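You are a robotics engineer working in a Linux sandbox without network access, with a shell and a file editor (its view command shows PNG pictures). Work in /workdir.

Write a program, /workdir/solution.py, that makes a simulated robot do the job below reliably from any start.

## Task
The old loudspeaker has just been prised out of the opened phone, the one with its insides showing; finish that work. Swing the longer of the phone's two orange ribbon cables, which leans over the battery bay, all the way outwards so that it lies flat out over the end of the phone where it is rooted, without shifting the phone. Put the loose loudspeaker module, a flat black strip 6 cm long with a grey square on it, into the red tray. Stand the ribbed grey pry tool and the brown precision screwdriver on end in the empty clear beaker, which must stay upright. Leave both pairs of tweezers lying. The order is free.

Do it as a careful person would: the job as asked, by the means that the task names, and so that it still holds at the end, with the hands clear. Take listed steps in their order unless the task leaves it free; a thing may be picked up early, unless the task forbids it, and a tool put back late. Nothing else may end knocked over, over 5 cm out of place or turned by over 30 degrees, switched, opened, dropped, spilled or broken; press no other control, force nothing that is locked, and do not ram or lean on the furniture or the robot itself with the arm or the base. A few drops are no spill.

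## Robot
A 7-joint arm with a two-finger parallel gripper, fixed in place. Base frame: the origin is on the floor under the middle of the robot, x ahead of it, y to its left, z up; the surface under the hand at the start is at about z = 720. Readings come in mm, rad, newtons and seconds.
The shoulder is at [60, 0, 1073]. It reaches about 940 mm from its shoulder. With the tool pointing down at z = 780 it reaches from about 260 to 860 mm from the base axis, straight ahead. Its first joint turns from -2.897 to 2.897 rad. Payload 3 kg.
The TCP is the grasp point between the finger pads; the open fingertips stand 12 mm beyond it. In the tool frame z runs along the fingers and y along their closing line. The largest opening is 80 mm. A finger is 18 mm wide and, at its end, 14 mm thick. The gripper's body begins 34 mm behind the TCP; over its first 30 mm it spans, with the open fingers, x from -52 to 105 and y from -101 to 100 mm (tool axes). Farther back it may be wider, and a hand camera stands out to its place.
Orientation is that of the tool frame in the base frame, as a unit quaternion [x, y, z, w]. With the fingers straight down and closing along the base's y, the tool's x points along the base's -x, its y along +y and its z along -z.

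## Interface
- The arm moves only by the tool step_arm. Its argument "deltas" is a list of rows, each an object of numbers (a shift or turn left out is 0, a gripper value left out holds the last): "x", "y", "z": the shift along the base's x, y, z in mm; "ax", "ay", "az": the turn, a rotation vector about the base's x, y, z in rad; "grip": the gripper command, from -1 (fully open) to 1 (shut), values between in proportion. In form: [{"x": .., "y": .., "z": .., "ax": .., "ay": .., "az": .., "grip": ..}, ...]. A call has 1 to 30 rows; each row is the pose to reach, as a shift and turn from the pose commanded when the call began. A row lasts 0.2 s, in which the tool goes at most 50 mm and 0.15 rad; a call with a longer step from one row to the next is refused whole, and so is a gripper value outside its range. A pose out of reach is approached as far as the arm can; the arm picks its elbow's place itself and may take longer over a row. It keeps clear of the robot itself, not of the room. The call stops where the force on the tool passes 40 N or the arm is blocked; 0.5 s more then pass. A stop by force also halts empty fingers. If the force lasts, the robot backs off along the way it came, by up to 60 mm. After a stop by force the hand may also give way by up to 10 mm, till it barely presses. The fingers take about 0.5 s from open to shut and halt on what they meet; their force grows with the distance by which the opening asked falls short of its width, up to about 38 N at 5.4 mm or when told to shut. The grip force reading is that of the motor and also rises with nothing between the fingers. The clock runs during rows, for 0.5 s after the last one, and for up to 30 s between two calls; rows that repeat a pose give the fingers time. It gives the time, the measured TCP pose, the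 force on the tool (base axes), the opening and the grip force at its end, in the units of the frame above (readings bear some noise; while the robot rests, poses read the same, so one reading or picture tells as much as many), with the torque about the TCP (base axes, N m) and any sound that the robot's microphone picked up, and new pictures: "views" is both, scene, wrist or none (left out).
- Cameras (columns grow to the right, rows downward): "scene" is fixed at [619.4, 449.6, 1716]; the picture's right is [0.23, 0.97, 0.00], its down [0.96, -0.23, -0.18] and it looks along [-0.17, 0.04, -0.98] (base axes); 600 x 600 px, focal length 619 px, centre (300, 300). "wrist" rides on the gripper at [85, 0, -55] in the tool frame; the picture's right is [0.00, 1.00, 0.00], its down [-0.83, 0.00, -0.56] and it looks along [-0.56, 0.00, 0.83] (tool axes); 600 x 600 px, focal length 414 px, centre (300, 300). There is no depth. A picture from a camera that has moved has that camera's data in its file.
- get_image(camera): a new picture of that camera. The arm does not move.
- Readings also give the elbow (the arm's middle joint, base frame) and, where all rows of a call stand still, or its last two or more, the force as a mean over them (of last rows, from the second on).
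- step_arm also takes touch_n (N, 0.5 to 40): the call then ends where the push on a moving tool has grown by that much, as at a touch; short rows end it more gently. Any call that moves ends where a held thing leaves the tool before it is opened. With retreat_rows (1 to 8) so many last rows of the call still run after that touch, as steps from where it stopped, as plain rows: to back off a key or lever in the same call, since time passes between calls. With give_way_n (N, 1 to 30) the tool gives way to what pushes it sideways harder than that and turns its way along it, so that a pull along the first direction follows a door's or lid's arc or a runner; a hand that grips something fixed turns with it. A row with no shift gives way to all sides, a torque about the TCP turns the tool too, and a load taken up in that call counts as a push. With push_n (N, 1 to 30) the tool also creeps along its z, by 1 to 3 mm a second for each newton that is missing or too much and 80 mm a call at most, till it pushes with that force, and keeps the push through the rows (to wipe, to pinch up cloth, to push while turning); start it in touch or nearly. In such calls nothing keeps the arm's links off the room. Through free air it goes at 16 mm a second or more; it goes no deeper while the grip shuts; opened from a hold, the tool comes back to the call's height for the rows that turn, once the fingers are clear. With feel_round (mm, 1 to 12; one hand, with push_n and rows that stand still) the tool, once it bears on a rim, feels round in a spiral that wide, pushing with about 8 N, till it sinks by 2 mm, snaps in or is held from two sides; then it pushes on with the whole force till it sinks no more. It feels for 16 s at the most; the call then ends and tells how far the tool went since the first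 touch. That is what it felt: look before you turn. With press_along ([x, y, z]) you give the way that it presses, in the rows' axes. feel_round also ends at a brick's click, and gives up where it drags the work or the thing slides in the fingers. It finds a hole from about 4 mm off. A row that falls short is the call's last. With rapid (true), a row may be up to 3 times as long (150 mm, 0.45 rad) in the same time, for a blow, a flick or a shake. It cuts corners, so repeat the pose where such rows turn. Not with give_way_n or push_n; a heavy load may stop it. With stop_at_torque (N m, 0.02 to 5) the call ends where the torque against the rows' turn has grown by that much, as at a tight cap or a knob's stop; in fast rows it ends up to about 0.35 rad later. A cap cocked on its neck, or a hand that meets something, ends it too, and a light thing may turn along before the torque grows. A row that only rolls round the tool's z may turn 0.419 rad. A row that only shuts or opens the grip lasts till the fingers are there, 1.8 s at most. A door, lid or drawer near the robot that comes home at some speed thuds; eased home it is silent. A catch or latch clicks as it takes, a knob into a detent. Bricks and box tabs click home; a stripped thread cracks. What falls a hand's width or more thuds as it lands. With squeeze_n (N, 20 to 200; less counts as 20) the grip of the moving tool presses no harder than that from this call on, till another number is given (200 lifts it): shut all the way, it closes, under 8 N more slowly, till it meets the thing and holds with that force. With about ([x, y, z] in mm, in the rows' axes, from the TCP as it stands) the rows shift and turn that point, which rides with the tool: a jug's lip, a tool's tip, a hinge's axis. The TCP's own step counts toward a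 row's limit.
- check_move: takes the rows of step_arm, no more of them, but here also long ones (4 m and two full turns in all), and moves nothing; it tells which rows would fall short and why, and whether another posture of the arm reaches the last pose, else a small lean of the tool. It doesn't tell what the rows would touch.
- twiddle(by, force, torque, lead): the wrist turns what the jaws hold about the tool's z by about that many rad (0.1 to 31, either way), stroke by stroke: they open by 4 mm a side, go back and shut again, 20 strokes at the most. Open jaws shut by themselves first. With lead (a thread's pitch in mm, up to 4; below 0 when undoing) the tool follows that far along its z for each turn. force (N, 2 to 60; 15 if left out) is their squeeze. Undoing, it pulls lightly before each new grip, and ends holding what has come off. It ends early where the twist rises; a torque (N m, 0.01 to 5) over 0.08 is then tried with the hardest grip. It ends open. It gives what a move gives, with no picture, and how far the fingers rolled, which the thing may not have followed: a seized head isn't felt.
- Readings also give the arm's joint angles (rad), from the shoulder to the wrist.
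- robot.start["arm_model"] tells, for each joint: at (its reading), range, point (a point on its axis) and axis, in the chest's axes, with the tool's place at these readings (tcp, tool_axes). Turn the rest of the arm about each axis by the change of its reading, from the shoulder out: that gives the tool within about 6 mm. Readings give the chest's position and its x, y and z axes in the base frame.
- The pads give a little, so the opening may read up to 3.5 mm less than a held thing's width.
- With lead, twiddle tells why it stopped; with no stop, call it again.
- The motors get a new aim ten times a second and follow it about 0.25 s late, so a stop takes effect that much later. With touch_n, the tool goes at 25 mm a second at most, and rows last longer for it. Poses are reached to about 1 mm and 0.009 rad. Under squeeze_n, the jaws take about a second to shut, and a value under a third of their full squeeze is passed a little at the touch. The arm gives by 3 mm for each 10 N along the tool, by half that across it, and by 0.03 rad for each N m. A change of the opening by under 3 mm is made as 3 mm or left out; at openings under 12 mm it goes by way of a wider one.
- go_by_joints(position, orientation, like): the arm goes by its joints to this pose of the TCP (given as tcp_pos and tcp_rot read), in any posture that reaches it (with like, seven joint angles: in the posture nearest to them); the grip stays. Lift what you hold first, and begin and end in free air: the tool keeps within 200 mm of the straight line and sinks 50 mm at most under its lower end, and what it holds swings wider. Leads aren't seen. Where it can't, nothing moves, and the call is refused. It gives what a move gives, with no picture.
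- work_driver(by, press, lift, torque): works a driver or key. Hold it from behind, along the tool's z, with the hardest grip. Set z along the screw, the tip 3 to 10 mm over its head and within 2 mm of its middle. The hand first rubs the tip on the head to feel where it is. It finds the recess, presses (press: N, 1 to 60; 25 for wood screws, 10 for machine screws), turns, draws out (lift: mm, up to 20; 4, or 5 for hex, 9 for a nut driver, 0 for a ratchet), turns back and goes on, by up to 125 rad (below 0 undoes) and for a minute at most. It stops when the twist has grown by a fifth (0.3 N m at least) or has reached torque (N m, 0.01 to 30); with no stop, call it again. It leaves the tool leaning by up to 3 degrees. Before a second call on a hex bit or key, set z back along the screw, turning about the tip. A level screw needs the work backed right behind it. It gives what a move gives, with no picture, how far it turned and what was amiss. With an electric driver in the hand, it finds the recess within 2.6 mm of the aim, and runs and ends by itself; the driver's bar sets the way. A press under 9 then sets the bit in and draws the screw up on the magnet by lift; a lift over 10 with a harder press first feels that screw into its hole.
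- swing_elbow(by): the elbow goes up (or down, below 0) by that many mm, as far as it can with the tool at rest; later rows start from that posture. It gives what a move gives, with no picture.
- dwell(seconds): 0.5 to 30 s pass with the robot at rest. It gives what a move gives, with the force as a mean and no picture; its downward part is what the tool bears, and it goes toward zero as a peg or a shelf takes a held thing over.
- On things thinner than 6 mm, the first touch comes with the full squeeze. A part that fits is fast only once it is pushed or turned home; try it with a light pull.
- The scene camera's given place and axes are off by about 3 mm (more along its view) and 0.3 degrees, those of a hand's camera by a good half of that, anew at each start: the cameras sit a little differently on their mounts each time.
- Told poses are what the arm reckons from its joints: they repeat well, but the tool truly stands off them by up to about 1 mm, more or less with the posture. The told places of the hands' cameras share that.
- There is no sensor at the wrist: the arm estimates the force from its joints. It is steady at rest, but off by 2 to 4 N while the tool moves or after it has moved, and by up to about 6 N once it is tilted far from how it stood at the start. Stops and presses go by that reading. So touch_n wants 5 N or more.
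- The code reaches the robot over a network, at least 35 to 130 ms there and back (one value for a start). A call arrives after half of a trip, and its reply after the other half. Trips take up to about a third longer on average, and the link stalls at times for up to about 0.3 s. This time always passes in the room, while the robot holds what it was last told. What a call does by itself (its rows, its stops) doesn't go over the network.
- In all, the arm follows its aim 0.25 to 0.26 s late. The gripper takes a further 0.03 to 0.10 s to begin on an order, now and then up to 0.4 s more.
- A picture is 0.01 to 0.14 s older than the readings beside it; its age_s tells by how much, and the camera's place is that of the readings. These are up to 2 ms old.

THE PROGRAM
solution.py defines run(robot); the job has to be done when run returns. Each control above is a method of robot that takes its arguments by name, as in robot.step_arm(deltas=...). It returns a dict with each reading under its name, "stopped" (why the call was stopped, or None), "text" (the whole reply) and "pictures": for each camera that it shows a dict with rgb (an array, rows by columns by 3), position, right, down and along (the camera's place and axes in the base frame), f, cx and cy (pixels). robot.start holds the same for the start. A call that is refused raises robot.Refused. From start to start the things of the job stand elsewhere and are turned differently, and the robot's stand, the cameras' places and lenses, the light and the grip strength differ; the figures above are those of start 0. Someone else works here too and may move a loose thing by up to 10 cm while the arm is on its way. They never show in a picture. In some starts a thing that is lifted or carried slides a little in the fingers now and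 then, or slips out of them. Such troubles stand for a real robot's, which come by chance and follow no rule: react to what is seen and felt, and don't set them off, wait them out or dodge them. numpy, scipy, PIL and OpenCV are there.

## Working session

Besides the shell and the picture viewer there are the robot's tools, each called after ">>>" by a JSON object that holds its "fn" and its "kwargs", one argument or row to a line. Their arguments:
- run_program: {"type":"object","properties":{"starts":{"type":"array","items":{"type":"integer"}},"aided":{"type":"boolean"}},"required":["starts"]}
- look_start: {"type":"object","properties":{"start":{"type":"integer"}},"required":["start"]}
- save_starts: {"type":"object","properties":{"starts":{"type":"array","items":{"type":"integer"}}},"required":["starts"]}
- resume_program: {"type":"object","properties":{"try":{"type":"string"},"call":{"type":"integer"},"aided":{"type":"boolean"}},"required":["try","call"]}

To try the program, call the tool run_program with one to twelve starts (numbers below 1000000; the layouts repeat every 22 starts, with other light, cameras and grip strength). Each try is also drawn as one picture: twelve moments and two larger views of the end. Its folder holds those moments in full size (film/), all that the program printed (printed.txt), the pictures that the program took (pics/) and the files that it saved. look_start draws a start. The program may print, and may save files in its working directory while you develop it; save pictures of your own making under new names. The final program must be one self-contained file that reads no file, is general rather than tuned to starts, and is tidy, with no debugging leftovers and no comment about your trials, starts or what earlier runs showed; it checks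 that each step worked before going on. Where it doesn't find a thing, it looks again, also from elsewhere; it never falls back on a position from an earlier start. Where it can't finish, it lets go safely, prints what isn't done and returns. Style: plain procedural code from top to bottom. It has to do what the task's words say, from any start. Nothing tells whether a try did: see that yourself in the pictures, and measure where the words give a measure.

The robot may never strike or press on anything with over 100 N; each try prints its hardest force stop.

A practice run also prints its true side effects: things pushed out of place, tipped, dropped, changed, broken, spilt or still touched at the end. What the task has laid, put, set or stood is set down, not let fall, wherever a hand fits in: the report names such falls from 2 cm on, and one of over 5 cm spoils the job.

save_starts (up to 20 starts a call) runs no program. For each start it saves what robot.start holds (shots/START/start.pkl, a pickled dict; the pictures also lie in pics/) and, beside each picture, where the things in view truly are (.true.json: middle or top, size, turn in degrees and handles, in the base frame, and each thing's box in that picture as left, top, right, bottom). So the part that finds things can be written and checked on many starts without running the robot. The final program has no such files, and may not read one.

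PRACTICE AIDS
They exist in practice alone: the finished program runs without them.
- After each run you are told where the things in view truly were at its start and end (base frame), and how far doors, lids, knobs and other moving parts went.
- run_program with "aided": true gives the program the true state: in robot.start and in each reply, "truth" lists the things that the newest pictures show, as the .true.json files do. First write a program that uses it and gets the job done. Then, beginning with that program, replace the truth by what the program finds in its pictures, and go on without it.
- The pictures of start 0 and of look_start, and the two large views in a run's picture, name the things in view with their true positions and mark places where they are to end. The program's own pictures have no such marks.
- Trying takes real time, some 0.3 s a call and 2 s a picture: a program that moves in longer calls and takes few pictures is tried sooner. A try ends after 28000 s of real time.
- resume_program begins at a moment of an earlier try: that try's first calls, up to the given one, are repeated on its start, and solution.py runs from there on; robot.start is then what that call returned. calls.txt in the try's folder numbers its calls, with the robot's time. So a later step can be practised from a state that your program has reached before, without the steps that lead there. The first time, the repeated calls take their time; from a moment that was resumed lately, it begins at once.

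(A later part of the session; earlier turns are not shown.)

View /workdir/tmp/a.png

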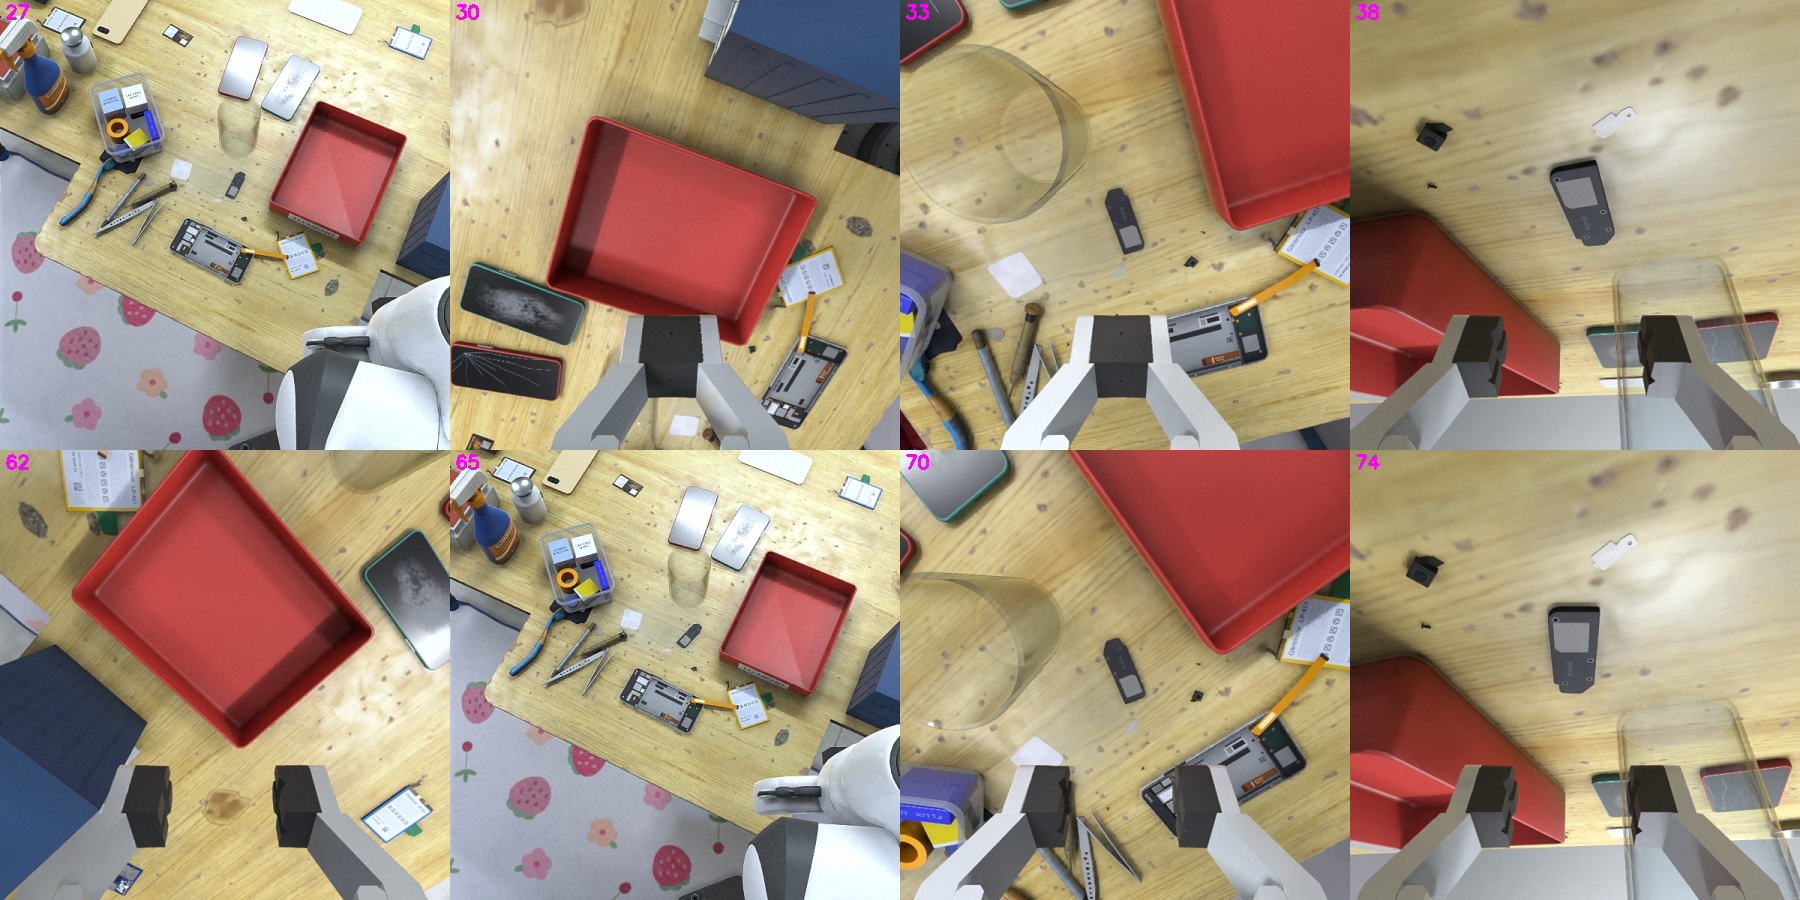

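View /workdir/runs/051_start143/film/04_100s.png

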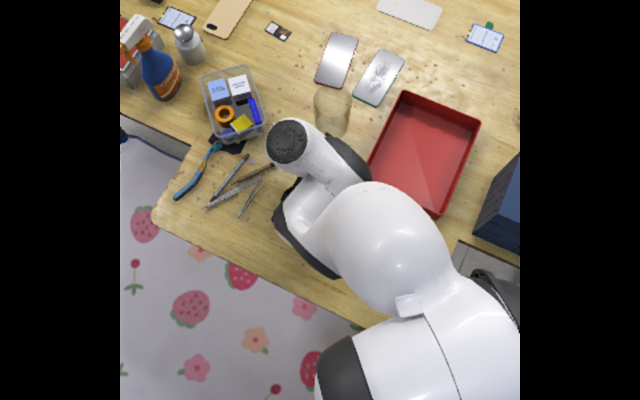

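>>> {"fn": "run_program", "kwargs": {
  "starts": [147,148,149,150,151,152,153,154,155,156,157]
}}

```text
start 147: the program ran to its end; ended at 381 s after 141 calls; force stops 0; side effects: none; picture: runs/052_start147/film.png
truly, at the start (base frame, mm): wide orange flat cable middle [545.0, 91.0, 734.0], turned to 158.0 degrees (shut 0.0, open 180.0); old loudspeaker module middle [663.0, 45.0, 722.0], turned -135.0 degrees; red job tray middle [612.0, -145.0, 745.0], turned -135.0 degrees; ribbed pry tool middle [697.0, 272.0, 724.0], turned 126.0 degrees; clear water beaker middle [925.0, 64.0, 778.0], turned 136.0 degrees; precision screwdriver middle [694.0, 216.0, 726.0], turned -82.0 degrees; wide cable plug middle [585.0, 127.0, 764.0], turned to -11.0 degrees (shut -25.0, open 1.0); wide cable middle middle [566.0, 110.0, 747.0], turned to -7.1 degrees (shut -25.0, open 1.0); short brown flat cable middle [514.0, 131.0, 723.0], turned to -0.0 degrees (shut 0.0, open 100.0); opened phone middle [551.0, 132.0, 724.0], turned -137.0 degrees; old phone battery middle [489.0, -17.0, 722.0], turned 179.0 degrees; old phone battery lead middle [541.0, 4.0, 723.0], turned to -0.1 degrees (shut -10.0, open 170.0); front camera module middle [591.0, 54.0, 722.0], turned -102.0 degrees; old phone battery pull tab middle [490.0, -57.0, 722.0], turned to -9.0 degrees (shut -9.0, open 180.0); fine tweezer leaf middle [638.0, 235.0, 724.0], turned to 8.2 degrees (shut 0.0, open 8.0); small steel bracket middle [645.0, 90.0, 720.0], turned -135.0 degrees
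truly, at the end (base frame, mm): wide orange flat cable middle [525.0, 64.0, 727.0], turned to -0.0 degrees (shut 0.0, open 180.0); old loudspeaker module middle [613.0, -143.0, 726.0], turned -135.0 degrees; red job tray middle [612.0, -145.0, 745.0], turned -135.0 degrees; ribbed pry tool middle [947.0, 64.0, 800.0], turned -141.0 degrees; clear water beaker middle [925.0, 64.0, 778.0], turned 136.0 degrees; precision screwdriver middle [922.0, 61.0, 769.0], turned 36.0 degrees; swivel cap middle [949.0, 80.0, 818.0], turned to -8.3 degrees (shut 0.0, open 360.0); wipes box middle [889.0, 179.0, 761.0], turned -92.0 degrees; blue flux box middle [817.0, 165.0, 750.0], turned -91.0 degrees; black port tester middle [889.0, 179.0, 736.0], turned -89.0 degrees; clear parts tub middle [855.0, 204.0, 750.0], turned -91.0 degrees; stickers box middle [895.0, 226.0, 754.0], turned -90.0 degrees; solder paste box middle [807.0, 202.0, 738.0], turned -160.0 degrees; red phone middle [909.0, -60.0, 724.0], turned -127.0 degrees; amber heat tape roll middle [842.0, 230.0, 740.0], turned -135.0 degrees; black circuit board middle [1036.0, 46.0, 721.0], turned -143.0 degrees
truly, parts that move: wide orange flat cable turns from 0 (shut) to 180 (open) degrees: 158 at the start, -0 to 158 on the way, -0 at the end; wide cable plug turns from -25 (shut) to 1 (open) degrees: -11 at the start, -25 to -2.7 on the way, -2.7 at the end; wide cable middle turns from -25 (shut) to 1 (open) degrees: -7.1 at the start, -25 to -1.8 on the way, -1.8 at the end; short brown flat cable turns from 0 (shut) to 100 (open) degrees: -0 at the start, -0 to -0 on the way, -0 at the end; old phone battery lead turns from -10 (shut) to 170 (open) degrees: -0.1 at the start, -0.1 to -0.1 on the way,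 -0.1 at the end; old phone battery pull tab turns from -9 (shut) to 180 (open) degrees: -9 at the start, -9 to -9 on the way, -9 at the end; fine tweezer leaf turns from 0 (shut) to 8 (open) degrees: 8.2 at the start, 8.2 to 8.2 on the way, 8.2 at the end; ports drawer slides from 0 (shut) to 105 (open) mm: 0 at the start, 0 to 0 on the way, 0 at the end
All done.

start 148: the program ran to its end; ended at 380 s after 138 calls; force stops 0; side effects: old loudspeaker module was let fall 5 cm into its place; picture: runs/052_start148/film.png
truly, at the start (base frame, mm): wide orange flat cable middle [321.0, 500.0, 734.0], turned to 158.0 degrees (shut 0.0, open 180.0); old loudspeaker module middle [437.0, 550.0, 722.0], turned -90.0 degrees; red job tray middle [715.0, 346.0, 745.0], turned 81.0 degrees; ribbed pry tool middle [301.0, 735.0, 724.0], turned 171.0 degrees; clear water beaker middle [532.0, 593.0, 778.0], turned 154.0 degrees; precision screwdriver middle [339.0, 694.0, 726.0], turned -37.0 degrees
truly, at the end (base frame, mm): wide orange flat cable middle [326.0, 466.0, 727.0], turned to -0.0 degrees (shut 0.0, open 180.0); old loudspeaker module middle [659.0, 366.0, 726.0], turned -45.0 degrees; red job tray middle [715.0, 346.0, 745.0], turned 81.0 degrees; ribbed pry tool middle [548.0, 601.0, 798.0], turned 177.0 degrees; clear water beaker middle [532.0, 593.0, 778.0], turned 154.0 degrees; precision screwdriver middle [543.0, 591.0, 776.0], turned -11.0 degrees; swivel cap middle [560.0, 588.0, 832.0], turned to 5.5 degrees (shut 0.0, open 360.0); small steel bracket middle [392.0, 570.0, 720.0], turned -90.0 degrees; white pry card middle [419.0, 663.0, 720.0], turned -90.0 degrees; blue flux box middle [461.0, 744.0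, 750.0], turned -46.0 degrees; old phone battery lead middle [380.0, 435.0, 723.0], turned to -0.1 degrees (shut -10.0, open 170.0); teal phone middle [685.0, 540.0, 724.0], turned -94.0 degrees; solder paste box middle [429.0, 763.0, 738.0], turned -115.0 degrees; sim eject pin middle [367.0, 706.0, 720.0], turned -90.0 degrees; red phone middle [685.0, 650.0, 724.0], turned -82.0 degrees; opened phone middle [296.0, 534.0, 724.0], turned -92.0 degrees
truly, parts that move: wide orange flat cable turns from 0 (shut) to 180 (open) degrees: 158 at the start, -0 to 158 on the way, -0 at the end; ports drawer slides from 0 (shut) to 105 (open) mm: 0 at the start, 0 to 0 on the way, 0 at the end; old phone battery pull tab turns from -9 (shut) to 180 (open) degrees: -9 at the start, -9 to -9 on the way, -9 at the end; cameras drawer slides from 0 (shut) to 105 (open) mm: 0 at the start, 0 to 0 on the way, 0 at the end; short brown flat cable turns from 0 (shut) to 100 (open) degrees: -0 at the start, -0 to -0 on the way, -0 at the end; wide cable middle turns from -25 (shut) to 1 (open) degrees: -7.1 at the start, -25 to -3.7 on the way, -3.7 at the end; speakers drawer slides from 0 (shut) to 105 (open) mm: 0 at the start, 0 to 0 on the way, 0 at the end; wide cable plug turns from -25 (shut) to 1 (open) degrees: -11 at the start, -25 to 1 on the way, 1 at the end
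stow_speaker: it slipped out of the fingers
All done.

start 149: the program ran to its end; ended at 469 s after 172 calls; force stops 0; side effects: none; picture: runs/052_start149/film.png
truly, at the start (base frame, mm): wide orange flat cable middle [421.0, 450.0, 734.0], turned to 158.0 degrees (shut 0.0, open 180.0); old loudspeaker module middle [537.0, 500.0, 722.0], turned -90.0 degrees; red job tray middle [826.0, 291.0, 745.0], turned 97.0 degrees; ribbed pry tool middle [401.0, 685.0, 724.0], turned 171.0 degrees; clear water beaker middle [650.0, 583.0, 778.0], turned -177.0 degrees; precision screwdriver middle [439.0, 644.0, 726.0], turned -37.0 degrees; wide cable plug middle [424.0, 503.0, 764.0], turned to -11.0 degrees (shut -25.0, open 1.0); short brown flat cable middle [371.0, 456.0, 723.0], turned to -0.0 degrees (shut 0.0, open 100.0); wide cable middle middle [423.0, 478.0, 747.0], turned to -7.1 degrees (shut -25.0, open 1.0); opened phone middle [396.0, 483.0, 724.0], turned -92.0 degrees; fine tweezer leaf middle [385.0, 618.0, 724.0], turned to 8.2 degrees (shut 0.0, open 8.0); fine tweezers middle [393.0, 625.0, 724.0], turned 1.0 degrees; old phone battery middle [458.0, 334.0, 722.0], turned -136.0 degrees; front camera module middle [480.0, 456.0, 722.0], turned -57.0 degrees; old phone battery lead middle [480.0, 385.0, 723.0], turned to -0.1 degrees (shut -10.0, open 170.0); perforated tweezer leaf middle [391.0, 657.0, 726.0], turned to 1.7 degrees (shut 0.0, open 2.0)
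truly, at the end (base frame, mm): wide orange flat cable middle [426.0, 416.0, 727.0], turned to 1.6 degrees (shut 0.0, open 180.0); old loudspeaker module middle [799.0, 314.0, 726.0], turned -114.0 degrees; red job tray middle [826.0, 291.0, 745.0], turned 97.0 degrees; ribbed pry tool middle [656.0, 601.0, 799.0], turned -81.0 degrees; clear water beaker middle [650.0, 583.0, 778.0], turned -177.0 degrees; precision screwdriver middle [645.0, 592.0, 776.0], turned 108.0 degrees; swivel cap middle [639.0, 609.0, 831.0], turned to -6.6 degrees (shut 0.0, open 360.0); blue flux box middle [561.0, 694.0, 750.0], turned -46.0 degrees; white pry card middle [519.0, 613.0, 720.0], turned -90.0 degrees; wipes box middle [602.0, 755.0, 761.0], turned -47.0 degrees; solder paste box middle [529.0, 713.0, 738.0], turned -115.0 degrees; red phone middle [785.0, 600.0, 724.0], turned -82.0 degrees; front camera module middle [480.0, 456.0, 722.0], turned -57.0 degrees; clear parts tub middle [560.0, 748.0, 750.0], turned -46.0 degrees; sim eject pin middle [467.0, 656.0, 720.0], turned -90.0 degrees; teal phone middle [785.0, 490.0, 724.0], turned -94.0 degrees
truly, parts that move: wide orange flat cable turns from 0 (shut) to 180 (open) degrees: 158 at the start, 1.6 to 158 on the way, 1.6 at the end; wide cable plug turns from -25 (shut) to 1 (open) degrees: -11 at the start, -25 to 1 on the way, 1 at the end; short brown flat cable turns from 0 (shut) to 100 (open) degrees: -0 at the start, -0 to -0 on the way, -0 at the end; wide cable middle turns from -25 (shut) to 1 (open) degrees: -7.1 at the start, -25 to -6.3 on the way, -6.3 at the end; fine tweezer leaf turns from 0 (shut) to 8 (open) degrees: 8.2 at the start, 8.2 to 8.2 on the way, 8.2 at the end; old phone battery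 lead turns from -10 (shut) to 170 (open) degrees: -0.1 at the start, -0.1 to -0.1 on the way, -0.1 at the end; perforated tweezer leaf turns from 0 (shut) to 2 (open) degrees: 1.7 at the start, 1.7 to 1.7 on the way, 1.7 at the end; ports drawer slides from 0 (shut) to 105 (open) mm: 0 at the start, 0 to 0 on the way, 0 at the end
stand_tool: it slipped out of the fingers
check_tool: the screwdriver does not stand in the beaker
All done.

start 150: the program ran to its end; ended at 372 s after 139 calls; force stops 0; side effects: none; picture: runs/052_start150/film.png
truly, at the start (base frame, mm): wide orange flat cable middle [521.0, 450.0, 734.0], turned to 158.0 degrees (shut 0.0, open 180.0); old loudspeaker module middle [637.0, 500.0, 722.0], turned -90.0 degrees; red job tray middle [771.0, 325.0, 745.0], turned 93.0 degrees; ribbed pry tool middle [501.0, 685.0, 724.0], turned 171.0 degrees; clear water beaker middle [695.0, 588.0, 778.0], turned -165.0 degrees; precision screwdriver middle [539.0, 644.0, 726.0], turned -37.0 degrees
truly, at the end (base frame, mm): wide orange flat cable middle [526.0, 416.0, 727.0], turned to 0.0 degrees (shut 0.0, open 180.0); old loudspeaker module middle [772.0, 327.0, 726.0], turned 3.0 degrees; red job tray middle [772.0, 325.0, 745.0], turned 93.0 degrees; ribbed pry tool middle [708.0, 604.0, 799.0], turned -170.0 degrees; clear water beaker middle [695.0, 588.0, 778.0], turned -165.0 degrees; precision screwdriver middle [692.0, 585.0, 769.0], turned 19.0 degrees; swivel cap middle [723.0, 595.0, 818.0], turned to -0.5 degrees (shut 0.0, open 360.0); white pry card middle [619.0, 613.0, 720.0], turned -90.0 degrees; blue flux box middle [661.0, 694.0, 750.0], turned -46.0 degrees; small steel bracket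 middle [592.0, 520.0, 720.0], turned -90.0 degrees; solder paste box middle [629.0, 713.0, 738.0], turned -115.0 degrees; sim eject pin middle [567.0, 656.0, 720.0], turned -90.0 degrees; wipes box middle [702.0, 755.0, 761.0], turned -47.0 degrees; front camera module middle [580.0, 456.0, 722.0], turned -57.0 degrees; navy tin lid middle [599.0, 733.0, 736.0], turned -90.0 degrees; clear parts tub middle [660.0, 748.0, 750.0], turned -46.0 degrees
truly, parts that move: wide orange flat cable turns from 0 (shut) to 180 (open) degrees: 158 at the start, 0 to 158 on the way, 0 at the end; short brown flat cable turns from 0 (shut) to 100 (open) degrees: -0 at the start, -0 to -0 on the way, -0 at the end; old phone battery pull tab turns from -9 (shut) to 180 (open) degrees: -9 at the start, -9 to -9 on the way, -9 at the end; wide cable middle turns from -25 (shut) to 1 (open) degrees: -7.1 at the start, -25 to -3.7 on the way, -3.7 at the end; old phone battery lead turns from -10 (shut) to 170 (open) degrees: -0.1 at the start, -0.1 to -0.1 on the way, -0.1 at the end; wide cable plug turns from -25 (shut) to 1 (open) degrees: -11 at the start, -25 to 1 on the way, 1 at the end; ports drawer slides from 0 (shut) to 105 (open) mm: 0 at the start, 0 to 0 on the way, 0 at the end; swivel cap turns from 0 (shut) to 360 (open) degrees: 0 at the start, -6.7 to 9.4 on the way, -0.5 at the end
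All done.

start 151: the program ran to its end; ended at 385 s after 141 calls; force stops 0; side effects: none; picture: runs/052_start151/film.png
truly, at the start (base frame, mm): wide orange flat cable middle [471.0, 350.0, 734.0], turned to 158.0 degrees (shut 0.0, open 180.0); old loudspeaker module middle [587.0, 400.0, 722.0], turned -90.0 degrees; red job tray middle [810.0, 219.0, 745.0], turned -101.0 degrees; ribbed pry tool middle [451.0, 585.0, 724.0], turned 171.0 degrees; clear water beaker middle [676.0, 446.0, 778.0], turned 156.0 degrees; precision screwdriver middle [489.0, 544.0, 726.0], turned -37.0 degrees; wide cable plug middle [474.0, 403.0, 764.0], turned to -11.0 degrees (shut -25.0, open 1.0); wide cable middle middle [473.0, 378.0, 747.0], turned to -7.1 degrees (shut -25.0, open 1.0); short brown flat cable middle [421.0, 356.0, 723.0], turned to -0.0 degrees (shut 0.0, open 100.0); opened phone middle [446.0, 383.0, 724.0], turned -92.0 degrees; old phone battery lead middle [530.0, 285.0, 723.0], turned to -0.1 degrees (shut -10.0, open 170.0); old phone battery middle [508.0, 234.0, 722.0], turned -136.0 degrees; front camera module middle [530.0, 356.0, 722.0], turned -57.0 degrees; old phone battery pull tab middle [536.0, 206.0, 722.0], turned to -9.0 degrees (shut -9.0, open 180.0); small steel bracket middle [542.0, 420.0, 720.0], turned -90.0 degrees; fine tweezer leaf middle [435.0, 518.0, 724.0], turned to 8.2 degrees (shut 0.0, open 8.0)
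truly, at the end (base frame, mm): wide orange flat cable middle [476.0, 316.0, 727.0], turned to 1.0 degrees (shut 0.0, open 180.0); old loudspeaker module middle [805.0, 194.0, 726.0], turned -11.0 degrees; red job tray middle [810.0, 219.0, 745.0], turned -101.0 degrees; ribbed pry tool middle [688.0, 447.0, 794.0], turned -121.0 degrees; clear water beaker middle [676.0, 446.0, 778.0], turned 156.0 degrees; precision screwdriver middle [672.0, 444.0, 770.0], turned 56.0 degrees; swivel cap middle [690.0, 471.0, 818.0], turned to -11.6 degrees (shut 0.0, open 360.0); small steel bracket middle [542.0, 420.0, 720.0], turned -90.0 degrees; white pry card middle [569.0, 513.0, 720.0], turned -90.0 degrees; blue flux box middle [611.0, 594.0, 750.0], turned -46.0 degrees; solder paste box middle [579.0, 613.0, 738.0], turned -115.0 degrees; sim eject pin middle [517.0, 556.0, 720.0], turned -90.0 degrees; old phone battery lead middle [530.0, 285.0, 723.0], turned to -0.1 degrees (shut -10.0, open 170.0); wipes box middle [652.0, 655.0, 761.0], turned -47.0 degrees; opened phone middle [446.0, 384.0, 724.0], turned -92.0 degrees; clear parts tub middle [610.0, 648.0, 750.0], turned -46.0 degrees
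truly, parts that move: wide orange flat cable turns from 0 (shut) to 180 (open) degrees: 158 at the start, 1 to 158 on the way, 1 at the end; wide cable plug turns from -25 (shut) to 1 (open) degrees: -11 at the start, -25 to -0.4 on the way, -0.4 at the end; wide cable middle turns from -25 (shut) to 1 (open) degrees: -7.1 at the start, -25 to -4.7 on the way, -4.7 at the end; short brown flat cable turns from 0 (shut) to 100 (open) degrees: -0 at the start, -0 to -0 on the way, -0 at the end; old phone battery lead turns from -10 (shut) to 170 (open) degrees: -0.1 at the start, -0.1 to -0.1 on the way, -0.1 at the end; old phone battery pull tab turns from -9 (shut) to 180 (open) degrees: -9 at the start, -9 to -9 on the way, -9 at the end; fine tweezer leaf turns from 0 (shut) to 8 (open) degrees: 8.2 at the start, 8.2 to 8.2 on the way, 8.2 at the end; ports drawer slides from 0 (shut) to 105 (open) mm: 0 at the start, 0 to 0 on the way, 0 at the end
All done.

start 152: the program ran to its end; ended at 539 s after 192 calls; force stops 0; side effects: none; picture: runs/052_start152/film.png
truly, at the start (base frame, mm): wide orange flat cable middle [298.0, 369.0, 734.0], turned to 158.0 degrees (shut 0.0, open 180.0); old loudspeaker module middle [344.0, 486.0, 722.0], turned -45.0 degrees; red job tray middle [701.0, 542.0, 745.0], turned -141.0 degrees; ribbed pry tool middle [117.0, 521.0, 724.0], turned -144.0 degrees; clear water beaker middle [287.0, 806.0, 778.0], turned 28.0 degrees; precision screwdriver middle [173.0, 518.0, 726.0], turned 8.0 degrees; wide cable plug middle [262.0, 408.0, 764.0], turned to -11.0 degrees (shut -25.0, open 1.0); old phone battery middle [406.0, 313.0, 722.0], turned -90.0 degrees; wide cable middle middle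 [279.0, 390.0, 747.0], turned to -7.1 degrees (shut -25.0, open 1.0); old phone battery lead middle [385.0, 365.0, 723.0], turned to -0.1 degrees (shut -10.0, open 170.0); old phone battery pull tab middle [445.0, 313.0, 722.0], turned to -9.0 degrees (shut -9.0, open 180.0); ports drawer middle [659.0, 259.0, 839.0], slid to 0.0 (shut 0.0, open 105.0); front camera module middle [335.0, 414.0, 722.0], turned -12.0 degrees; short brown flat cable middle [258.0, 337.0, 723.0], turned to -0.0 degrees (shut 0.0, open 100.0); opened phone middle [257.0, 374.0, 724.0], turned -47.0 degrees; small steel bracket middle [298.0, 468.0, 720.0], turned -45.0 degrees
truly, at the end (base frame, mm): old loudspeaker module middle [683.0, 531.0, 726.0], turned -50.0 degrees; red job tray middle [701.0, 542.0, 745.0], turned -141.0 degrees; ribbed pry tool middle [295.0, 806.0, 794.0], turned 140.0 degrees; clear water beaker middle [287.0, 806.0, 778.0], turned 28.0 degrees; precision screwdriver middle [295.0, 795.0, 777.0], turned -75.0 degrees; swivel cap middle [299.0, 781.0, 834.0], turned to 317.2 degrees (shut 0.0, open 360.0); wipes box middle [210.0, 712.0, 761.0], turned -2.0 degrees; alcohol pump dish middle [130.0, 859.0, 805.0], slid to -0.0 (shut 0.0, open 4.0); black port tester middle [209.0, 712.0, 736.0], turned 1.0 degrees; stickers box middle [163.0, 718.0, 754.0], turned 0.0 degrees; clear parts tub middle [185.0, 678.0, 750.0], turned -1.0 degrees; alcohol dispenser middle [130.0, 859.0, 759.0], turned 135.0 degrees; black circuit board middle [343.0, 859.0, 721.0], turned -53.0 degrees; amber heat tape roll middle [159.0, 666.0, 740.0], turned -45.0 degrees; screen cleaner spray middle [46.0, 788.0, 832.0], turned 45.0 degrees; solder paste box middle [187.0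, 631.0, 738.0], turned -70.0 degrees
truly, parts that move: wide orange flat cable turns from 0 (shut) to 180 (open) degrees: 158 at the start, 0.8 to 158 on the way, 0.8 at the end; wide cable plug turns from -25 (shut) to 1 (open) degrees: -11 at the start, -25 to 1 on the way, 1 at the end; wide cable middle turns from -25 (shut) to 1 (open) degrees: -7.1 at the start, -25 to -5 on the way, -5 at the end; old phone battery lead turns from -10 (shut) to 170 (open) degrees: -0.1 at the start, -0.1 to -0.1 on the way, -0.1 at the end; old phone battery pull tab turns from -9 (shut) to 180 (open) degrees: -9 at the start, -9 to -9 on the way, -9 at the end; ports drawer slides from 0 (shut) to 105 (open) mm: 0 at the start, 0 to 0 on the way, 0 at the end; short brown flat cable turns from 0 (shut) to 100 (open) degrees: -0 at the start, -0 to -0 on the way, -0 at the end; alcohol pump dish slides from 0 (shut) to 4 (open) mm: -0 at the start, -0 to -0 on the way, -0 at the end
stand_tool: it slipped out of the fingers
check_tool: the screwdriver does not stand in the beaker
stand_tool: the screwdriver does not show where it was
check_tool: the screwdriver does not stand in the beaker
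All done.

start 153: the program ran to its end; ended at 451 s after 165 calls; force stops 0; side effects: none; picture: runs/052_start153/film.png
truly, at the start (base frame, mm): wide orange flat cable middle [471.0, 500.0, 734.0], turned to 158.0 degrees (shut 0.0, open 180.0); old loudspeaker module middle [587.0, 550.0, 722.0], turned -90.0 degrees; red job tray middle [758.0, 351.0, 745.0], turned 96.0 degrees; ribbed pry tool middle [451.0, 735.0, 724.0], turned 171.0 degrees; clear water beaker middle [680.0, 574.0, 778.0], turned -17.0 degrees; precision screwdriver middle [489.0, 694.0, 726.0], turned -37.0 degrees
truly, at the end (base frame, mm): wide orange flat cable middle [476.0, 466.0, 727.0], turned to 0.6 degrees (shut 0.0, open 180.0); old loudspeaker module middle [760.0, 330.0, 726.0], turned 6.0 degrees; red job tray middle [759.0, 352.0, 745.0], turned 96.0 degrees; ribbed pry tool middle [691.0, 594.0, 800.0], turned -161.0 degrees; clear water beaker middle [680.0, 574.0, 778.0], turned -17.0 degrees; precision screwdriver middle [677.0, 571.0, 769.0], turned 31.0 degrees; swivel cap middle [705.0, 587.0, 818.0], turned to -4.5 degrees (shut 0.0, open 360.0); small steel bracket middle [542.0, 570.0, 720.0], turned -90.0 degrees; front camera module middle [530.0, 506.0, 722.0], turned -57.0 degrees; white pry card middle [569.0, 663.0, 720.0], turned -90.0 degrees; old phone battery lead middle [530.0, 435.0, 723.0], turned to -0.1 degrees (shut -10.0, open 170.0); blue flux box middle [611.0, 744.0, 750.0], turned -46.0 degrees; teal phone middle [835.0, 540.0, 724.0], turned -94.0 degrees; wide cable middle middle [485.0, 436.0, 726.0], turned to -4.7 degrees (shut -25.0, open 1.0); opened phone middle [446.0, 533.0, 724.0], turned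 -92.0 degrees; sim eject pin middle [517.0, 706.0, 720.0], turned -90.0 degrees
truly, parts that move: wide orange flat cable turns from 0 (shut) to 180 (open) degrees: 158 at the start, 0.6 to 158 on the way, 0.6 at the end; short brown flat cable turns from 0 (shut) to 100 (open) degrees: -0 at the start, -0 to -0 on the way, -0 at the end; old phone battery pull tab turns from -9 (shut) to 180 (open) degrees: -9 at the start, -9 to -9 on the way, -9 at the end; wide cable middle turns from -25 (shut) to 1 (open) degrees: -7.1 at the start, -25 to -4.7 on the way, -4.7 at the end; wide cable plug turns from -25 (shut) to 1 (open) degrees: -11 at the start, -25 to 1 on the way, 1 at the end; swivel cap turns from 0 (shut) to 360 (open) degrees: 0 at the start, -13.6 to 0 on the way, -4.5 at the end; old phone battery lead turns from -10 (shut) to 170 (open) degrees: -0.1 at the start, -0.1 to -0.1 on the way, -0.1 at the end; fine tweezer leaf turns from 0 (shut) to 8 (open) degrees: 8.2 at the start, 8.2 to 8.2 on the way, 8.2 at the end
stand_tool: it slipped out of the fingers
check_tool: the screwdriver does not stand in the beaker
All done.

start 154: the program ran to its end; ended at 382 s after 142 calls; force stops 0; side effects: none; picture: runs/052_start154/film.png
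truly, at the start (base frame, mm): wide orange flat cable middle [421.0, 450.0, 734.0], turned to 158.0 degrees (shut 0.0, open 180.0); old loudspeaker module middle [537.0, 500.0, 722.0], turned -90.0 degrees; red job tray middle [635.0, 330.0, 745.0], turned -90.0 degrees; ribbed pry tool middle [401.0, 685.0, 724.0], turned 171.0 degrees; clear water beaker middle [624.0, 571.0, 778.0], turned -81.0 degrees; precision screwdriver middle [439.0, 644.0, 726.0], turned -37.0 degrees
truly, at the end (base frame, mm): wide orange flat cable middle [426.0, 416.0, 727.0], turned to 1.5 degrees (shut 0.0, open 180.0); old loudspeaker module middle [633.0, 330.0, 726.0], turned -60.0 degrees; red job tray middle [635.0, 330.0, 745.0], turned -90.0 degrees; ribbed pry tool middle [627.0, 592.0, 800.0], turned -138.0 degrees; clear water beaker middle [624.0, 571.0, 778.0], turned -81.0 degrees; precision screwdriver middle [634.0, 581.0, 777.0], turned 45.0 degrees; swivel cap middle [644.0, 591.0, 833.0], turned to 8.2 degrees (shut 0.0, open 360.0); white pry card middle [519.0, 613.0, 720.0], turned -90.0 degrees; small steel bracket middle [492.0, 520.0, 720.0], turned -90.0 degrees; blue flux box middle [561.0, 694.0, 750.0], turned -46.0 degrees; front camera module middle [480.0, 456.0, 722.0], turned -57.0 degrees; solder paste box middle [529.0, 713.0, 738.0], turned -115.0 degrees; sim eject pin middle [467.0, 656.0, 720.0], turned -90.0 degrees; wipes box middle [602.0, 755.0, 761.0], turned -47.0 degrees; clear parts tub middle [560.0, 748.0, 750.0], turned -46.0 degrees; navy tin lid middle [499.0, 733.0, 736.0], turned -90.0 degrees
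truly, parts that move: wide orange flat cable turns from 0 (shut) to 180 (open) degrees: 158 at the start, 1.5 to 158 on the way, 1.5 at the end; old phone battery pull tab turns from -9 (shut) to 180 (open) degrees: -9 at the start, -9 to -9 on the way, -9 at the end; short brown flat cable turns from 0 (shut) to 100 (open) degrees: -0 at the start, -0 to -0 on the way, -0 at the end; wide cable middle turns from -25 (shut) to 1 (open) degrees: -7.1 at the start, -25 to -1.2 on the way, -1.2 at the end; old phone battery lead turns from -10 (shut) to 170 (open) degrees: -0.1 at the start, -0.1 to -0.1 on the way, -0.1 at the end; wide cable plug turns from -25 (shut) to 1 (open) degrees: -11 at the start, -25 to -8.8 on the way, -8.8 at the end; swivel cap turns from 0 (shut) to 360 (open) degrees: 0 at the start, 0 to 9.9 on the way, 8.2 at the end; fine tweezer leaf turns from 0 (shut) to 8 (open) degrees: 8.2 at the start, 8.2 to 8.2 on the way, 8.2 at the end
All done.

start 155: the program ran to its end; ended at 384 s after 141 calls; force stops 0; side effects: none; picture: runs/052_start155/film.png
truly, at the start (base frame, mm): wide orange flat cable middle [545.0, 20.0, 734.0], turned to 158.0 degrees (shut 0.0, open 180.0); old loudspeaker module middle [663.0, -26.0, 722.0], turned -135.0 degrees; red job tray middle [590.0, -219.0, 745.0], turned -47.0 degrees; ribbed pry tool middle [697.0, 201.0, 724.0], turned 126.0 degrees; clear water beaker middle [762.0, -10.0, 778.0], turned -85.0 degrees; precision screwdriver middle [694.0, 145.0, 726.0], turned -82.0 degrees; ports drawer middle [436.0, -341.0, 839.0], slid to 0.0 (shut 0.0, open 105.0); cameras drawer middle [374.0, -402.0, 839.0], slid to 0.0 (shut 0.0, open 105.0); old phone battery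 pull tab middle [490.0, -127.0, 722.0], turned to -9.0 degrees (shut -9.0, open 180.0); old phone battery middle [489.0, -88.0, 722.0], turned 180.0 degrees; small parts cabinet middle [371.0, -399.0, 798.0], turned 45.0 degrees; old phone battery lead middle [541.0, -67.0, 723.0], turned to -0.1 degrees (shut -10.0, open 170.0); speakers drawer middle [313.0, -464.0, 839.0], slid to 0.0 (shut 0.0, open 105.0); wide cable middle middle [566.0, 40.0, 747.0], turned to -7.1 degrees (shut -25.0, open 1.0); front camera module middle [591.0, -17.0, 722.0], turned -102.0 degrees; wide cable plug middle [585.0, 56.0, 764.0], turned to -11.0 degrees (shut -25.0, open 1.0)
truly, at the end (base frame, mm): old loudspeaker module middle [606.0, -238.0, 726.0], turned -137.0 degrees; red job tray middle [590.0, -219.0, 745.0], turned -47.0 degrees; ribbed pry tool middle [782.0, 0.0, 800.0], turned 167.0 degrees; clear water beaker middle [762.0, -10.0, 778.0], turned -85.0 degrees; precision screwdriver middle [772.0, -13.0, 776.0], turned -7.0 degrees; swivel cap middle [790.0, -15.0, 831.0], turned to 7.6 degrees (shut 0.0, open 360.0); white pry card middle [730.0, 67.0, 720.0], turned -135.0 degrees; blue flux box middle [817.0, 94.0, 750.0], turned -91.0 degrees; small steel bracket middle [645.0, 20.0, 720.0], turned -135.0 degrees; solder paste box middle [807.0, 131.0, 738.0], turned -160.0 degrees; sim eject pin middle [723.0, 134.0, 720.0], turned -135.0 degrees; front camera module middle [591.0, -17.0, 722.0], turned -102.0 degrees; wipes box middle [889.0, 109.0, 761.0], turned -92.0 degrees; navy tin lid middle [800.0, 166.0, 736.0], turned -135.0 degrees; clear parts tub middle [854.0, 133.0, 750.0], turned -91.0 degrees; amber heat tape roll middle [842.0, 159.0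, 740.0], turned -135.0 degrees
truly, parts that move: wide orange flat cable turns from 0 (shut) to 180 (open) degrees: 158 at the start, -0 to 158 on the way, -0 at the end; ports drawer slides from 0 (shut) to 105 (open) mm: 0 at the start, 0 to 0 on the way, 0 at the end; cameras drawer slides from 0 (shut) to 105 (open) mm: 0 at the start, 0 to 0 on the way, 0 at the end; old phone battery pull tab turns from -9 (shut) to 180 (open) degrees: -9 at the start, -9 to -9 on the way, -9 at the end; old phone battery lead turns from -10 (shut) to 170 (open) degrees: -0.1 at the start, -0.1 to -0.1 on the way, -0.1 at the end; speakers drawer slides from 0 (shut) to 105 (open) mm: 0 at the start, 0 to 0 on the way, 0 at the end; wide cable middle turns from -25 (shut) to 1 (open) degrees: -7.1 at the start, -25 to -0.2 on the way, -0.2 at the end; wide cable plug turns from -25 (shut) to 1 (open) degrees: -11 at the start, -25 to -6 on the way, -6 at the end
All done.

start 156: the program ran to its end; ended at 382 s after 141 calls; force stops 0; side effects: none; picture: runs/052_start156/film.png
truly, at the start (base frame, mm): wide orange flat cable middle [421.0, 350.0, 734.0], turned to 158.0 degrees (shut 0.0, open 180.0); old loudspeaker module middle [537.0, 400.0, 722.0], turned -90.0 degrees; red job tray middle [818.0, 195.0, 745.0], turned 175.0 degrees; ribbed pry tool middle [401.0, 585.0, 724.0], turned 171.0 degrees; clear water beaker middle [643.0, 481.0, 778.0], turned -167.0 degrees; precision screwdriver middle [438.0, 544.0, 726.0], turned -37.0 degrees; ports drawer middle [599.0, 17.0, 839.0], slid to 0.0 (shut 0.0, open 105.0); cameras drawer middle [599.0, -70.0, 839.0], slid to 0.0 (shut 0.0, open 105.0); brackets drawer middle [599.0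, 17.0, 788.0], slid to 0.0 (shut 0.0, open 105.0); small parts cabinet middle [595.0, -70.0, 798.0], turned 90.0 degrees; trays drawer middle [599.0, -70.0, 788.0], slid to 0.0 (shut 0.0, open 105.0); speakers drawer middle [599.0, -157.0, 839.0], slid to 0.0 (shut 0.0, open 105.0); old phone battery pull tab middle [486.0, 206.0, 722.0], turned to -9.0 degrees (shut -9.0, open 180.0); old phone battery middle [458.0, 234.0, 722.0], turned -136.0 degrees; scrap drawer middle [599.0, 17.0, 737.0], slid to 0.0 (shut 0.0, open 105.0); old phone battery lead middle [480.0, 285.0, 723.0], turned to -0.1 degrees (shut -10.0, open 170.0)
truly, at the end (base frame, mm): wide orange flat cable middle [426.0, 316.0, 727.0], turned to 1.4 degrees (shut 0.0, open 180.0); old loudspeaker module middle [818.0, 196.0, 726.0], turned -96.0 degrees; red job tray middle [818.0, 195.0, 745.0], turned 175.0 degrees; ribbed pry tool middle [642.0, 474.0, 793.0], turned 92.0 degrees; clear water beaker middle [643.0, 481.0, 778.0], turned -167.0 degrees; precision screwdriver middle [654.0, 490.0, 777.0], turned 37.0 degrees; swivel cap middle [666.0, 499.0, 833.0], turned to 7.6 degrees (shut 0.0, open 360.0); blue flux box middle [561.0, 594.0, 750.0], turned -46.0 degrees; white pry card middle [519.0, 513.0, 720.0], turned -90.0 degrees; small steel bracket middle [492.0, 420.0, 720.0], turned -90.0 degrees; solder paste box middle [528.0, 614.0, 738.0], turned -115.0 degrees; wipes box middle [602.0, 655.0, 761.0], turned -47.0 degrees; front camera module middle [480.0, 356.0, 722.0], turned -57.0 degrees; sim eject pin middle [467.0, 556.0, 720.0], turned -90.0 degrees; clear parts tub middle [560.0, 648.0, 750.0], turned -46.0 degrees; red phone middle [785.0, 500.0, 724.0], turned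 -82.0 degrees
truly, parts that move: wide orange flat cable turns from 0 (shut) to 180 (open) degrees: 158 at the start, 1.4 to 158 on the way, 1.4 at the end; ports drawer slides from 0 (shut) to 105 (open) mm: 0 at the start, 0 to 0 on the way, 0 at the end; cameras drawer slides from 0 (shut) to 105 (open) mm: 0 at the start, 0 to 0 on the way, 0 at the end; brackets drawer slides from 0 (shut) to 105 (open) mm: 0 at the start, 0 to 0 on the way, 0 at the end; trays drawer slides from 0 (shut) to 105 (open) mm: 0 at the start, 0 to 0 on the way, 0 at the end; speakers drawer slides from 0 (shut) to 105 (open) mm: 0 at the start, 0 to 0 on the way, 0 at the end; old phone battery pull tab turns from -9 (shut) to 180 (open) degrees: -9 at the start, -9 to -9 on the way, -9 at the end; scrap drawer slides from 0 (shut) to 105 (open) mm: 0 at the start, 0 to 0 on the way, 0 at the end
All done.

start 157: the program ran to its end; ended at 381 s after 141 calls; force stops 0; side effects: none; picture: runs/052_start157/film.png
truly, at the start (base frame, mm): wide orange flat cable middle [421.0, 500.0, 734.0], turned to 158.0 degrees (shut 0.0, open 180.0); old loudspeaker module middle [537.0, 550.0, 722.0], turned -90.0 degrees; red job tray middle [657.0, 339.0, 745.0], turned -94.0 degrees; ribbed pry tool middle [401.0, 735.0, 724.0], turned 171.0 degrees; clear water beaker middle [624.0, 589.0, 778.0], turned 18.0 degrees; precision screwdriver middle [438.0, 694.0, 726.0], turned -37.0 degrees; wide cable plug middle [424.0, 554.0, 764.0], turned to -11.0 degrees (shut -25.0, open 1.0); short brown flat cable middle [371.0, 506.0, 723.0], turned to -0.0 degrees (shut 0.0, open 100.0); wide cable middle middle [423.0, 528.0, 747.0], turned to -7.1 degrees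 (shut -25.0, open 1.0); opened phone middle [396.0, 533.0, 724.0], turned -92.0 degrees
truly, at the end (base frame, mm): wide orange flat cable middle [426.0, 466.0, 727.0], turned to 0.6 degrees (shut 0.0, open 180.0); old loudspeaker module middle [659.0, 366.0, 726.0], turned -3.0 degrees; red job tray middle [657.0, 339.0, 745.0], turned -94.0 degrees; ribbed pry tool middle [641.0, 603.0, 800.0], turned -107.0 degrees; clear water beaker middle [624.0, 589.0, 778.0], turned 18.0 degrees; precision screwdriver middle [627.0, 602.0, 777.0], turned 70.0 degrees; swivel cap middle [632.0, 616.0, 833.0], turned to -8.6 degrees (shut 0.0, open 360.0); small steel bracket middle [492.0, 570.0, 720.0], turned -90.0 degrees; white pry card middle [519.0, 663.0, 720.0], turned -90.0 degrees; front camera module middle [480.0, 506.0, 722.0], turned -57.0 degrees; blue flux box middle [561.0, 744.0, 750.0], turned -46.0 degrees; old phone battery lead middle [480.0, 435.0, 723.0], turned to -0.1 degrees (shut -10.0, open 170.0); sim eject pin middle [467.0, 706.0, 720.0], turned -90.0 degrees; solder paste box middle [528.0, 764.0, 738.0], turned -115.0 degrees; opened phone middle [396.0, 533.0, 724.0], turned -92.0 degrees; teal phone middle [785.0, 540.0, 724.0], turned -94.0 degrees
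truly, parts that move: wide orange flat cable turns from 0 (shut) to 180 (open) degrees: 158 at the start, 0.6 to 158 on the way, 0.6 at the end; wide cable plug turns from -25 (shut) to 1 (open) degrees: -11 at the start, -25 to 1 on the way, 1 at the end; short brown flat cable turns from 0 (shut) to 100 (open) degrees: -0 at the start, -0 to -0 on the way, -0 at the end; wide cable middle turns from -25 (shut) to 1 (open) degrees: -7.1 at the start, -25 to -4.7 on the way, -4.7 at the end; ports drawer slides from 0 (shut) to 105 (open) mm: 0 at the start, 0 to 0 on the way, 0 at the end; old phone battery pull tab turns from -9 (shut) to 180 (open) degrees: -9 at the start, -9 to -9 on the way, -9 at the end; cameras drawer slides from 0 (shut) to 105 (open) mm: 0 at the start, 0 to 0 on the way, 0 at the end; old phone battery lead turns from -10 (shut) to 170 (open) degrees: -0.1 at the start, -0.1 to -0.1 on the way, -0.1 at the end
All done.
```

```bash
cd /workdir; ls -t tmp | head -50 | tr '\n' ' '; echo; ls runs | sed 's/_start.*//' | uniq -c | tail -16 | tr '\n' ' '; echo; cat runs/052_start148/printed.txt; ls runs/046* runs/047* | head -40; grep -rl "let fall" runs --include=*.txt | head
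```

```text
a.png solution_050.py spots.py looks.py front.py cand0.pkl cand1.pkl cstat.py c_see_049.py cand.py solution_049.py rimtest.py rb.txt b.png ra.txt t21.py d131.py plan.py e50.py p1.txt p2.txt routes3.py e7.py dev_045 bulkM.npy bulk_eval.py bulk.pkl bulk_data.py pics.py solution_045.py b5.py e6.py lib.py e5.py c114.py drops1.pkl drops2.pkl drops_c.py e4.py dropsum.py drops_b.py e3.py drops2_old.pkl drops1_old.pkl drops.py sw.py e2.py surv.py dbg112.py solution_038.py 
      1 037      12 038       1 039       1 040       1 041       1 042       1 043       3 044      12 045       1 046       3 047       8 048       8 049       4 050      11 051      11 052 
stow_speaker: it slipped out of the fingers
All done.
runs/046_start114:
calls.txt
film
film.png
printed.txt
solution.py

runs/047_start18:
calls.txt
film
film.png
log.txt
pics
printed.txt
solution.py
views.pkl

runs/047_start4:
calls.txt
film
film.png
log.txt
pics
printed.txt
solution.py
views.pkl

runs/047_start5:
calls.txt
film
film.png
log.txt
pics
printed.txt
solution.py
views.pkl
runs/027_start40/log.txt
runs/027_start40/printed.txt
runs/027_start25/log.txt
runs/027_start25/printed.txt
```

```bash
cd /workdir && cat runs/047_start{18,4,5}/printed.txt; for s in 18 4 5; do grep -n "DROP\|route\|truth old" runs/047_start$s/log.txt | cut -c1-160; done; diff <(sed -n '/^# ---- practice/,$p' runs/047_start4/solution.py) dev/x_drop.py | head -60; grep -n "set_down" -B3 -A3 tmp/solution_045.py | head -80; cat runs/052_start148/calls.txt | sed -n 20,45p
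```

```text
Traceback (most recent call last):
  File "solution.py", line 1345, in run
    try: _run(robot)
         ~~~~^^^^^^^
  File "solution.py", line 1267, in run
    accomplish(job, shape, step, verify)
    ~~~~~~~~~~^^^^^^^^^^^^^^^^^^^^^^^^^^
  File "solution.py", line 1356, in accomplish
    thing, grasp = fetch(job, shape); job.flat = NOTHING
                   ~~~~~^^^^^^^^^^^^
  File "solution.py", line 1162, in fetch
    thing = pick_up(job, shape, thing, grasp)
  File "solution.py", line 1107, in pick_up
    check(abs(job.opening - grasp.width + 1.0) < 4.5 and not job.reply["stopped"],
    ~~~~~^^^^^^^^^^^^^^^^^^^^^^^^^^^^^^^^^^^^^^^^^^^^^^^^^^^^^^^^^^^^^^^^^^^^^^^^^
  File "solution.py", line 65, in check
    raise RuntimeError(trouble)
RuntimeError: the fingers did not close on the loudspeaker
height 52 52.32533641671705 {'name': 'old loudspeaker module', 'centre': [661.0, 236.0, 775.0], 'size': [21.0, 59.0, 3.0], 'yaw': -145.0, 'tilt': 1, 'foot_top_z': [773.0, 777.0]}
All done.
height 66 65.86826225382276 {'name': 'old loudspeaker module', 'centre': [584.0, 329.0, 788.0], 'size': [21.0, 59.0, 3.0], 'yaw': -30.0, 'tilt': 0, 'foot_top_z': [786.0, 790.0]}
All done.
14:   40   route 135 137 137 137 137 136 113 92 92 92 62 49 52
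15:   44     truth old loudspeaker module ([661.0, 236.0, 775.0], -145.0, 1, None) [773.0, 777.0]
15:   48   route 137 137 137 137 135 136 36 36 39 39 39
18:   66     truth old loudspeaker module ([322.0, 366.0, 722.0], -90.0, 0, None) [720.0, 723.0]
25:   89   route 35 36 36 37 37 58 60 63 63 63 63 64 57 62 66
26:   94     truth old loudspeaker module ([584.0, 329.0, 788.0], -30.0, 0, None) [786.0, 790.0]
0a1,29
> 
> 
> # ---- practice only: lets the held thing go at random moments
> _follow = follow
> _drop = SimpleNamespace(rng=None, left={}, rows=None, held=False)
> def follow(job, poses, opening=None, **options):
>     d = _drop
>     if d.rng is None: d.rng = np.random.default_rng(int(job.robot.start["pictures"]["scene"]["rgb"].sum()) + DROP_SEED)
>     if not job.width: d.held = False
>     elif not d.held:
>         d.held = True; key = round(np.ptp(job.load, axis=0).max() / 45) if False else len(job.load)
>         d.left.setdefault(key, 2)
>         d.rows = None
>         if d.left[key] and d.rng.random() < 0.6:
>             d.left[key] -= 1; d.rows = int(d.rng.integers(8, 32))
>     if job.width and d.rows is not None:
>         if d.rows < len(poses) and d.rows < 25 and not options:
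>             k = d.rows; d.rows = None; rows = []
>             for i, (place, frame) in enumerate(poses[:k + 3]):
>                 rows.append(dict(zip(("x", "y", "z", "ax", "ay", "az"), map(float, [*(place - job.place), *turn_between(job.frame, frame)]))))
>                 if i >= k: rows[-1]["grip"] = float(1 - (job.width + 8) / 40)
>             note(job, job.robot.step_arm(deltas=rows))
>             note(job, job.robot.step_arm(deltas=[{"grip": 1.0}] * 2))
>             _say("  DROP at", job.place, job.opening)
>             check(job.opening > job.width - 4, "it slipped out of the fingers")
>             return _follow(job, poses[k + 3:], opening, **options)
>         d.rows = max(0, d.rows - len(poses))
>     return _follow(job, poses, opening, **options)
> DROP_SEED = 0
1170-
1171-def stow_speaker(job, shape):
1172-    job.tray = locate(job, TRAY, job.tray.place)
1173:    job.set_down = False
1174-    thing, grasp = fetch(job, shape)
1175-    job.flat = NOTHING
1176-    lay_down(job, *choose_spot_in_tray(job, thing, grasp).poses[0])
1177:    job.set_down = True
1178-
1179-
1180-def check_speaker(job, shape):
1181:    check(job.set_down, f"the {shape.name} has not been set down")
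1182-    job.tray = locate(job, TRAY, job.tray.place)
1183-    seen = search(job.view, shape, job.tray.place, 110)[0]
1184-    check(seen.score > shape.least and outside(TRAY, job.tray, seen.place) < -10,
--
1256-    job = SimpleNamespace(robot=robot, model=model, chest=chest, shoulder=chest + model["point"][1], eye=eye,
1257-                          middle=eye + sight * (TABLE - eye[2]) / sight[2], scene_shift=np.zeros(3),
1258-                          camera_at=CAMERA_AT, beaker=None, phone=None, load=np.zeros((0, 3)), width=0.0,
1259:                          hints={}, stood={}, tried=np.zeros((0, 3)), doubted={}, set_down=False)
1260-    note(job, robot.start)
1261-    job.camera_at = camera_place(job, robot.start["pictures"]["wrist"])
1262-    steps = (("lay the ribbon cable out flat", PHONE, swing_cable, check_cable),
20 75.3 s step_arm
21 75.4 s get_image
22 81.0 s step_arm
23 81.1 s get_image
24 88.8 s step_arm
25 92.4 s step_arm
26 97.6 s step_arm
27 97.8 s get_image
28 98.6 s step_arm
29 101.4 s step_arm
30 103.9 s step_arm
31 105.1 s step_arm
32 106.7 s step_arm
33 110.8 s step_arm
34 114.7 s step_arm
35 115.9 s step_arm
36 117.5 s step_arm
37 118.9 s step_arm
38 121.1 s step_arm
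39 121.2 s get_image
40 126.5 s step_arm
41 126.5 s get_image
42 143.2 s step_arm
43 143.2 s get_image
44 150.3 s step_arm
45 155.7 s step_arm
```

```bash
cd /workdir && cat > solution.py <<'EOF'
def run(robot):
    s = robot.start
    print({k: s[k] for k in ("clock", "tcp_pos", "tcp_rot", "ft_force", "opening", "stopped")})
    print(s["text"][:600])
    for cam in ("wrist", "scene"):
        r = robot.get_image(camera=cam)
        print([(t["name"], t["centre"], t.get("yaw"), t.get("tilt")) for t in r.get("truth") or [] if t["name"] in ("old loudspeaker module", "red job tray", "clear water beaker")])
EOF
sed -n 1,3p runs/051_start143/calls.txt
```

```text
1 2.2 s step_arm
2 2.2 s get_image
3 12.8 s step_arm
```

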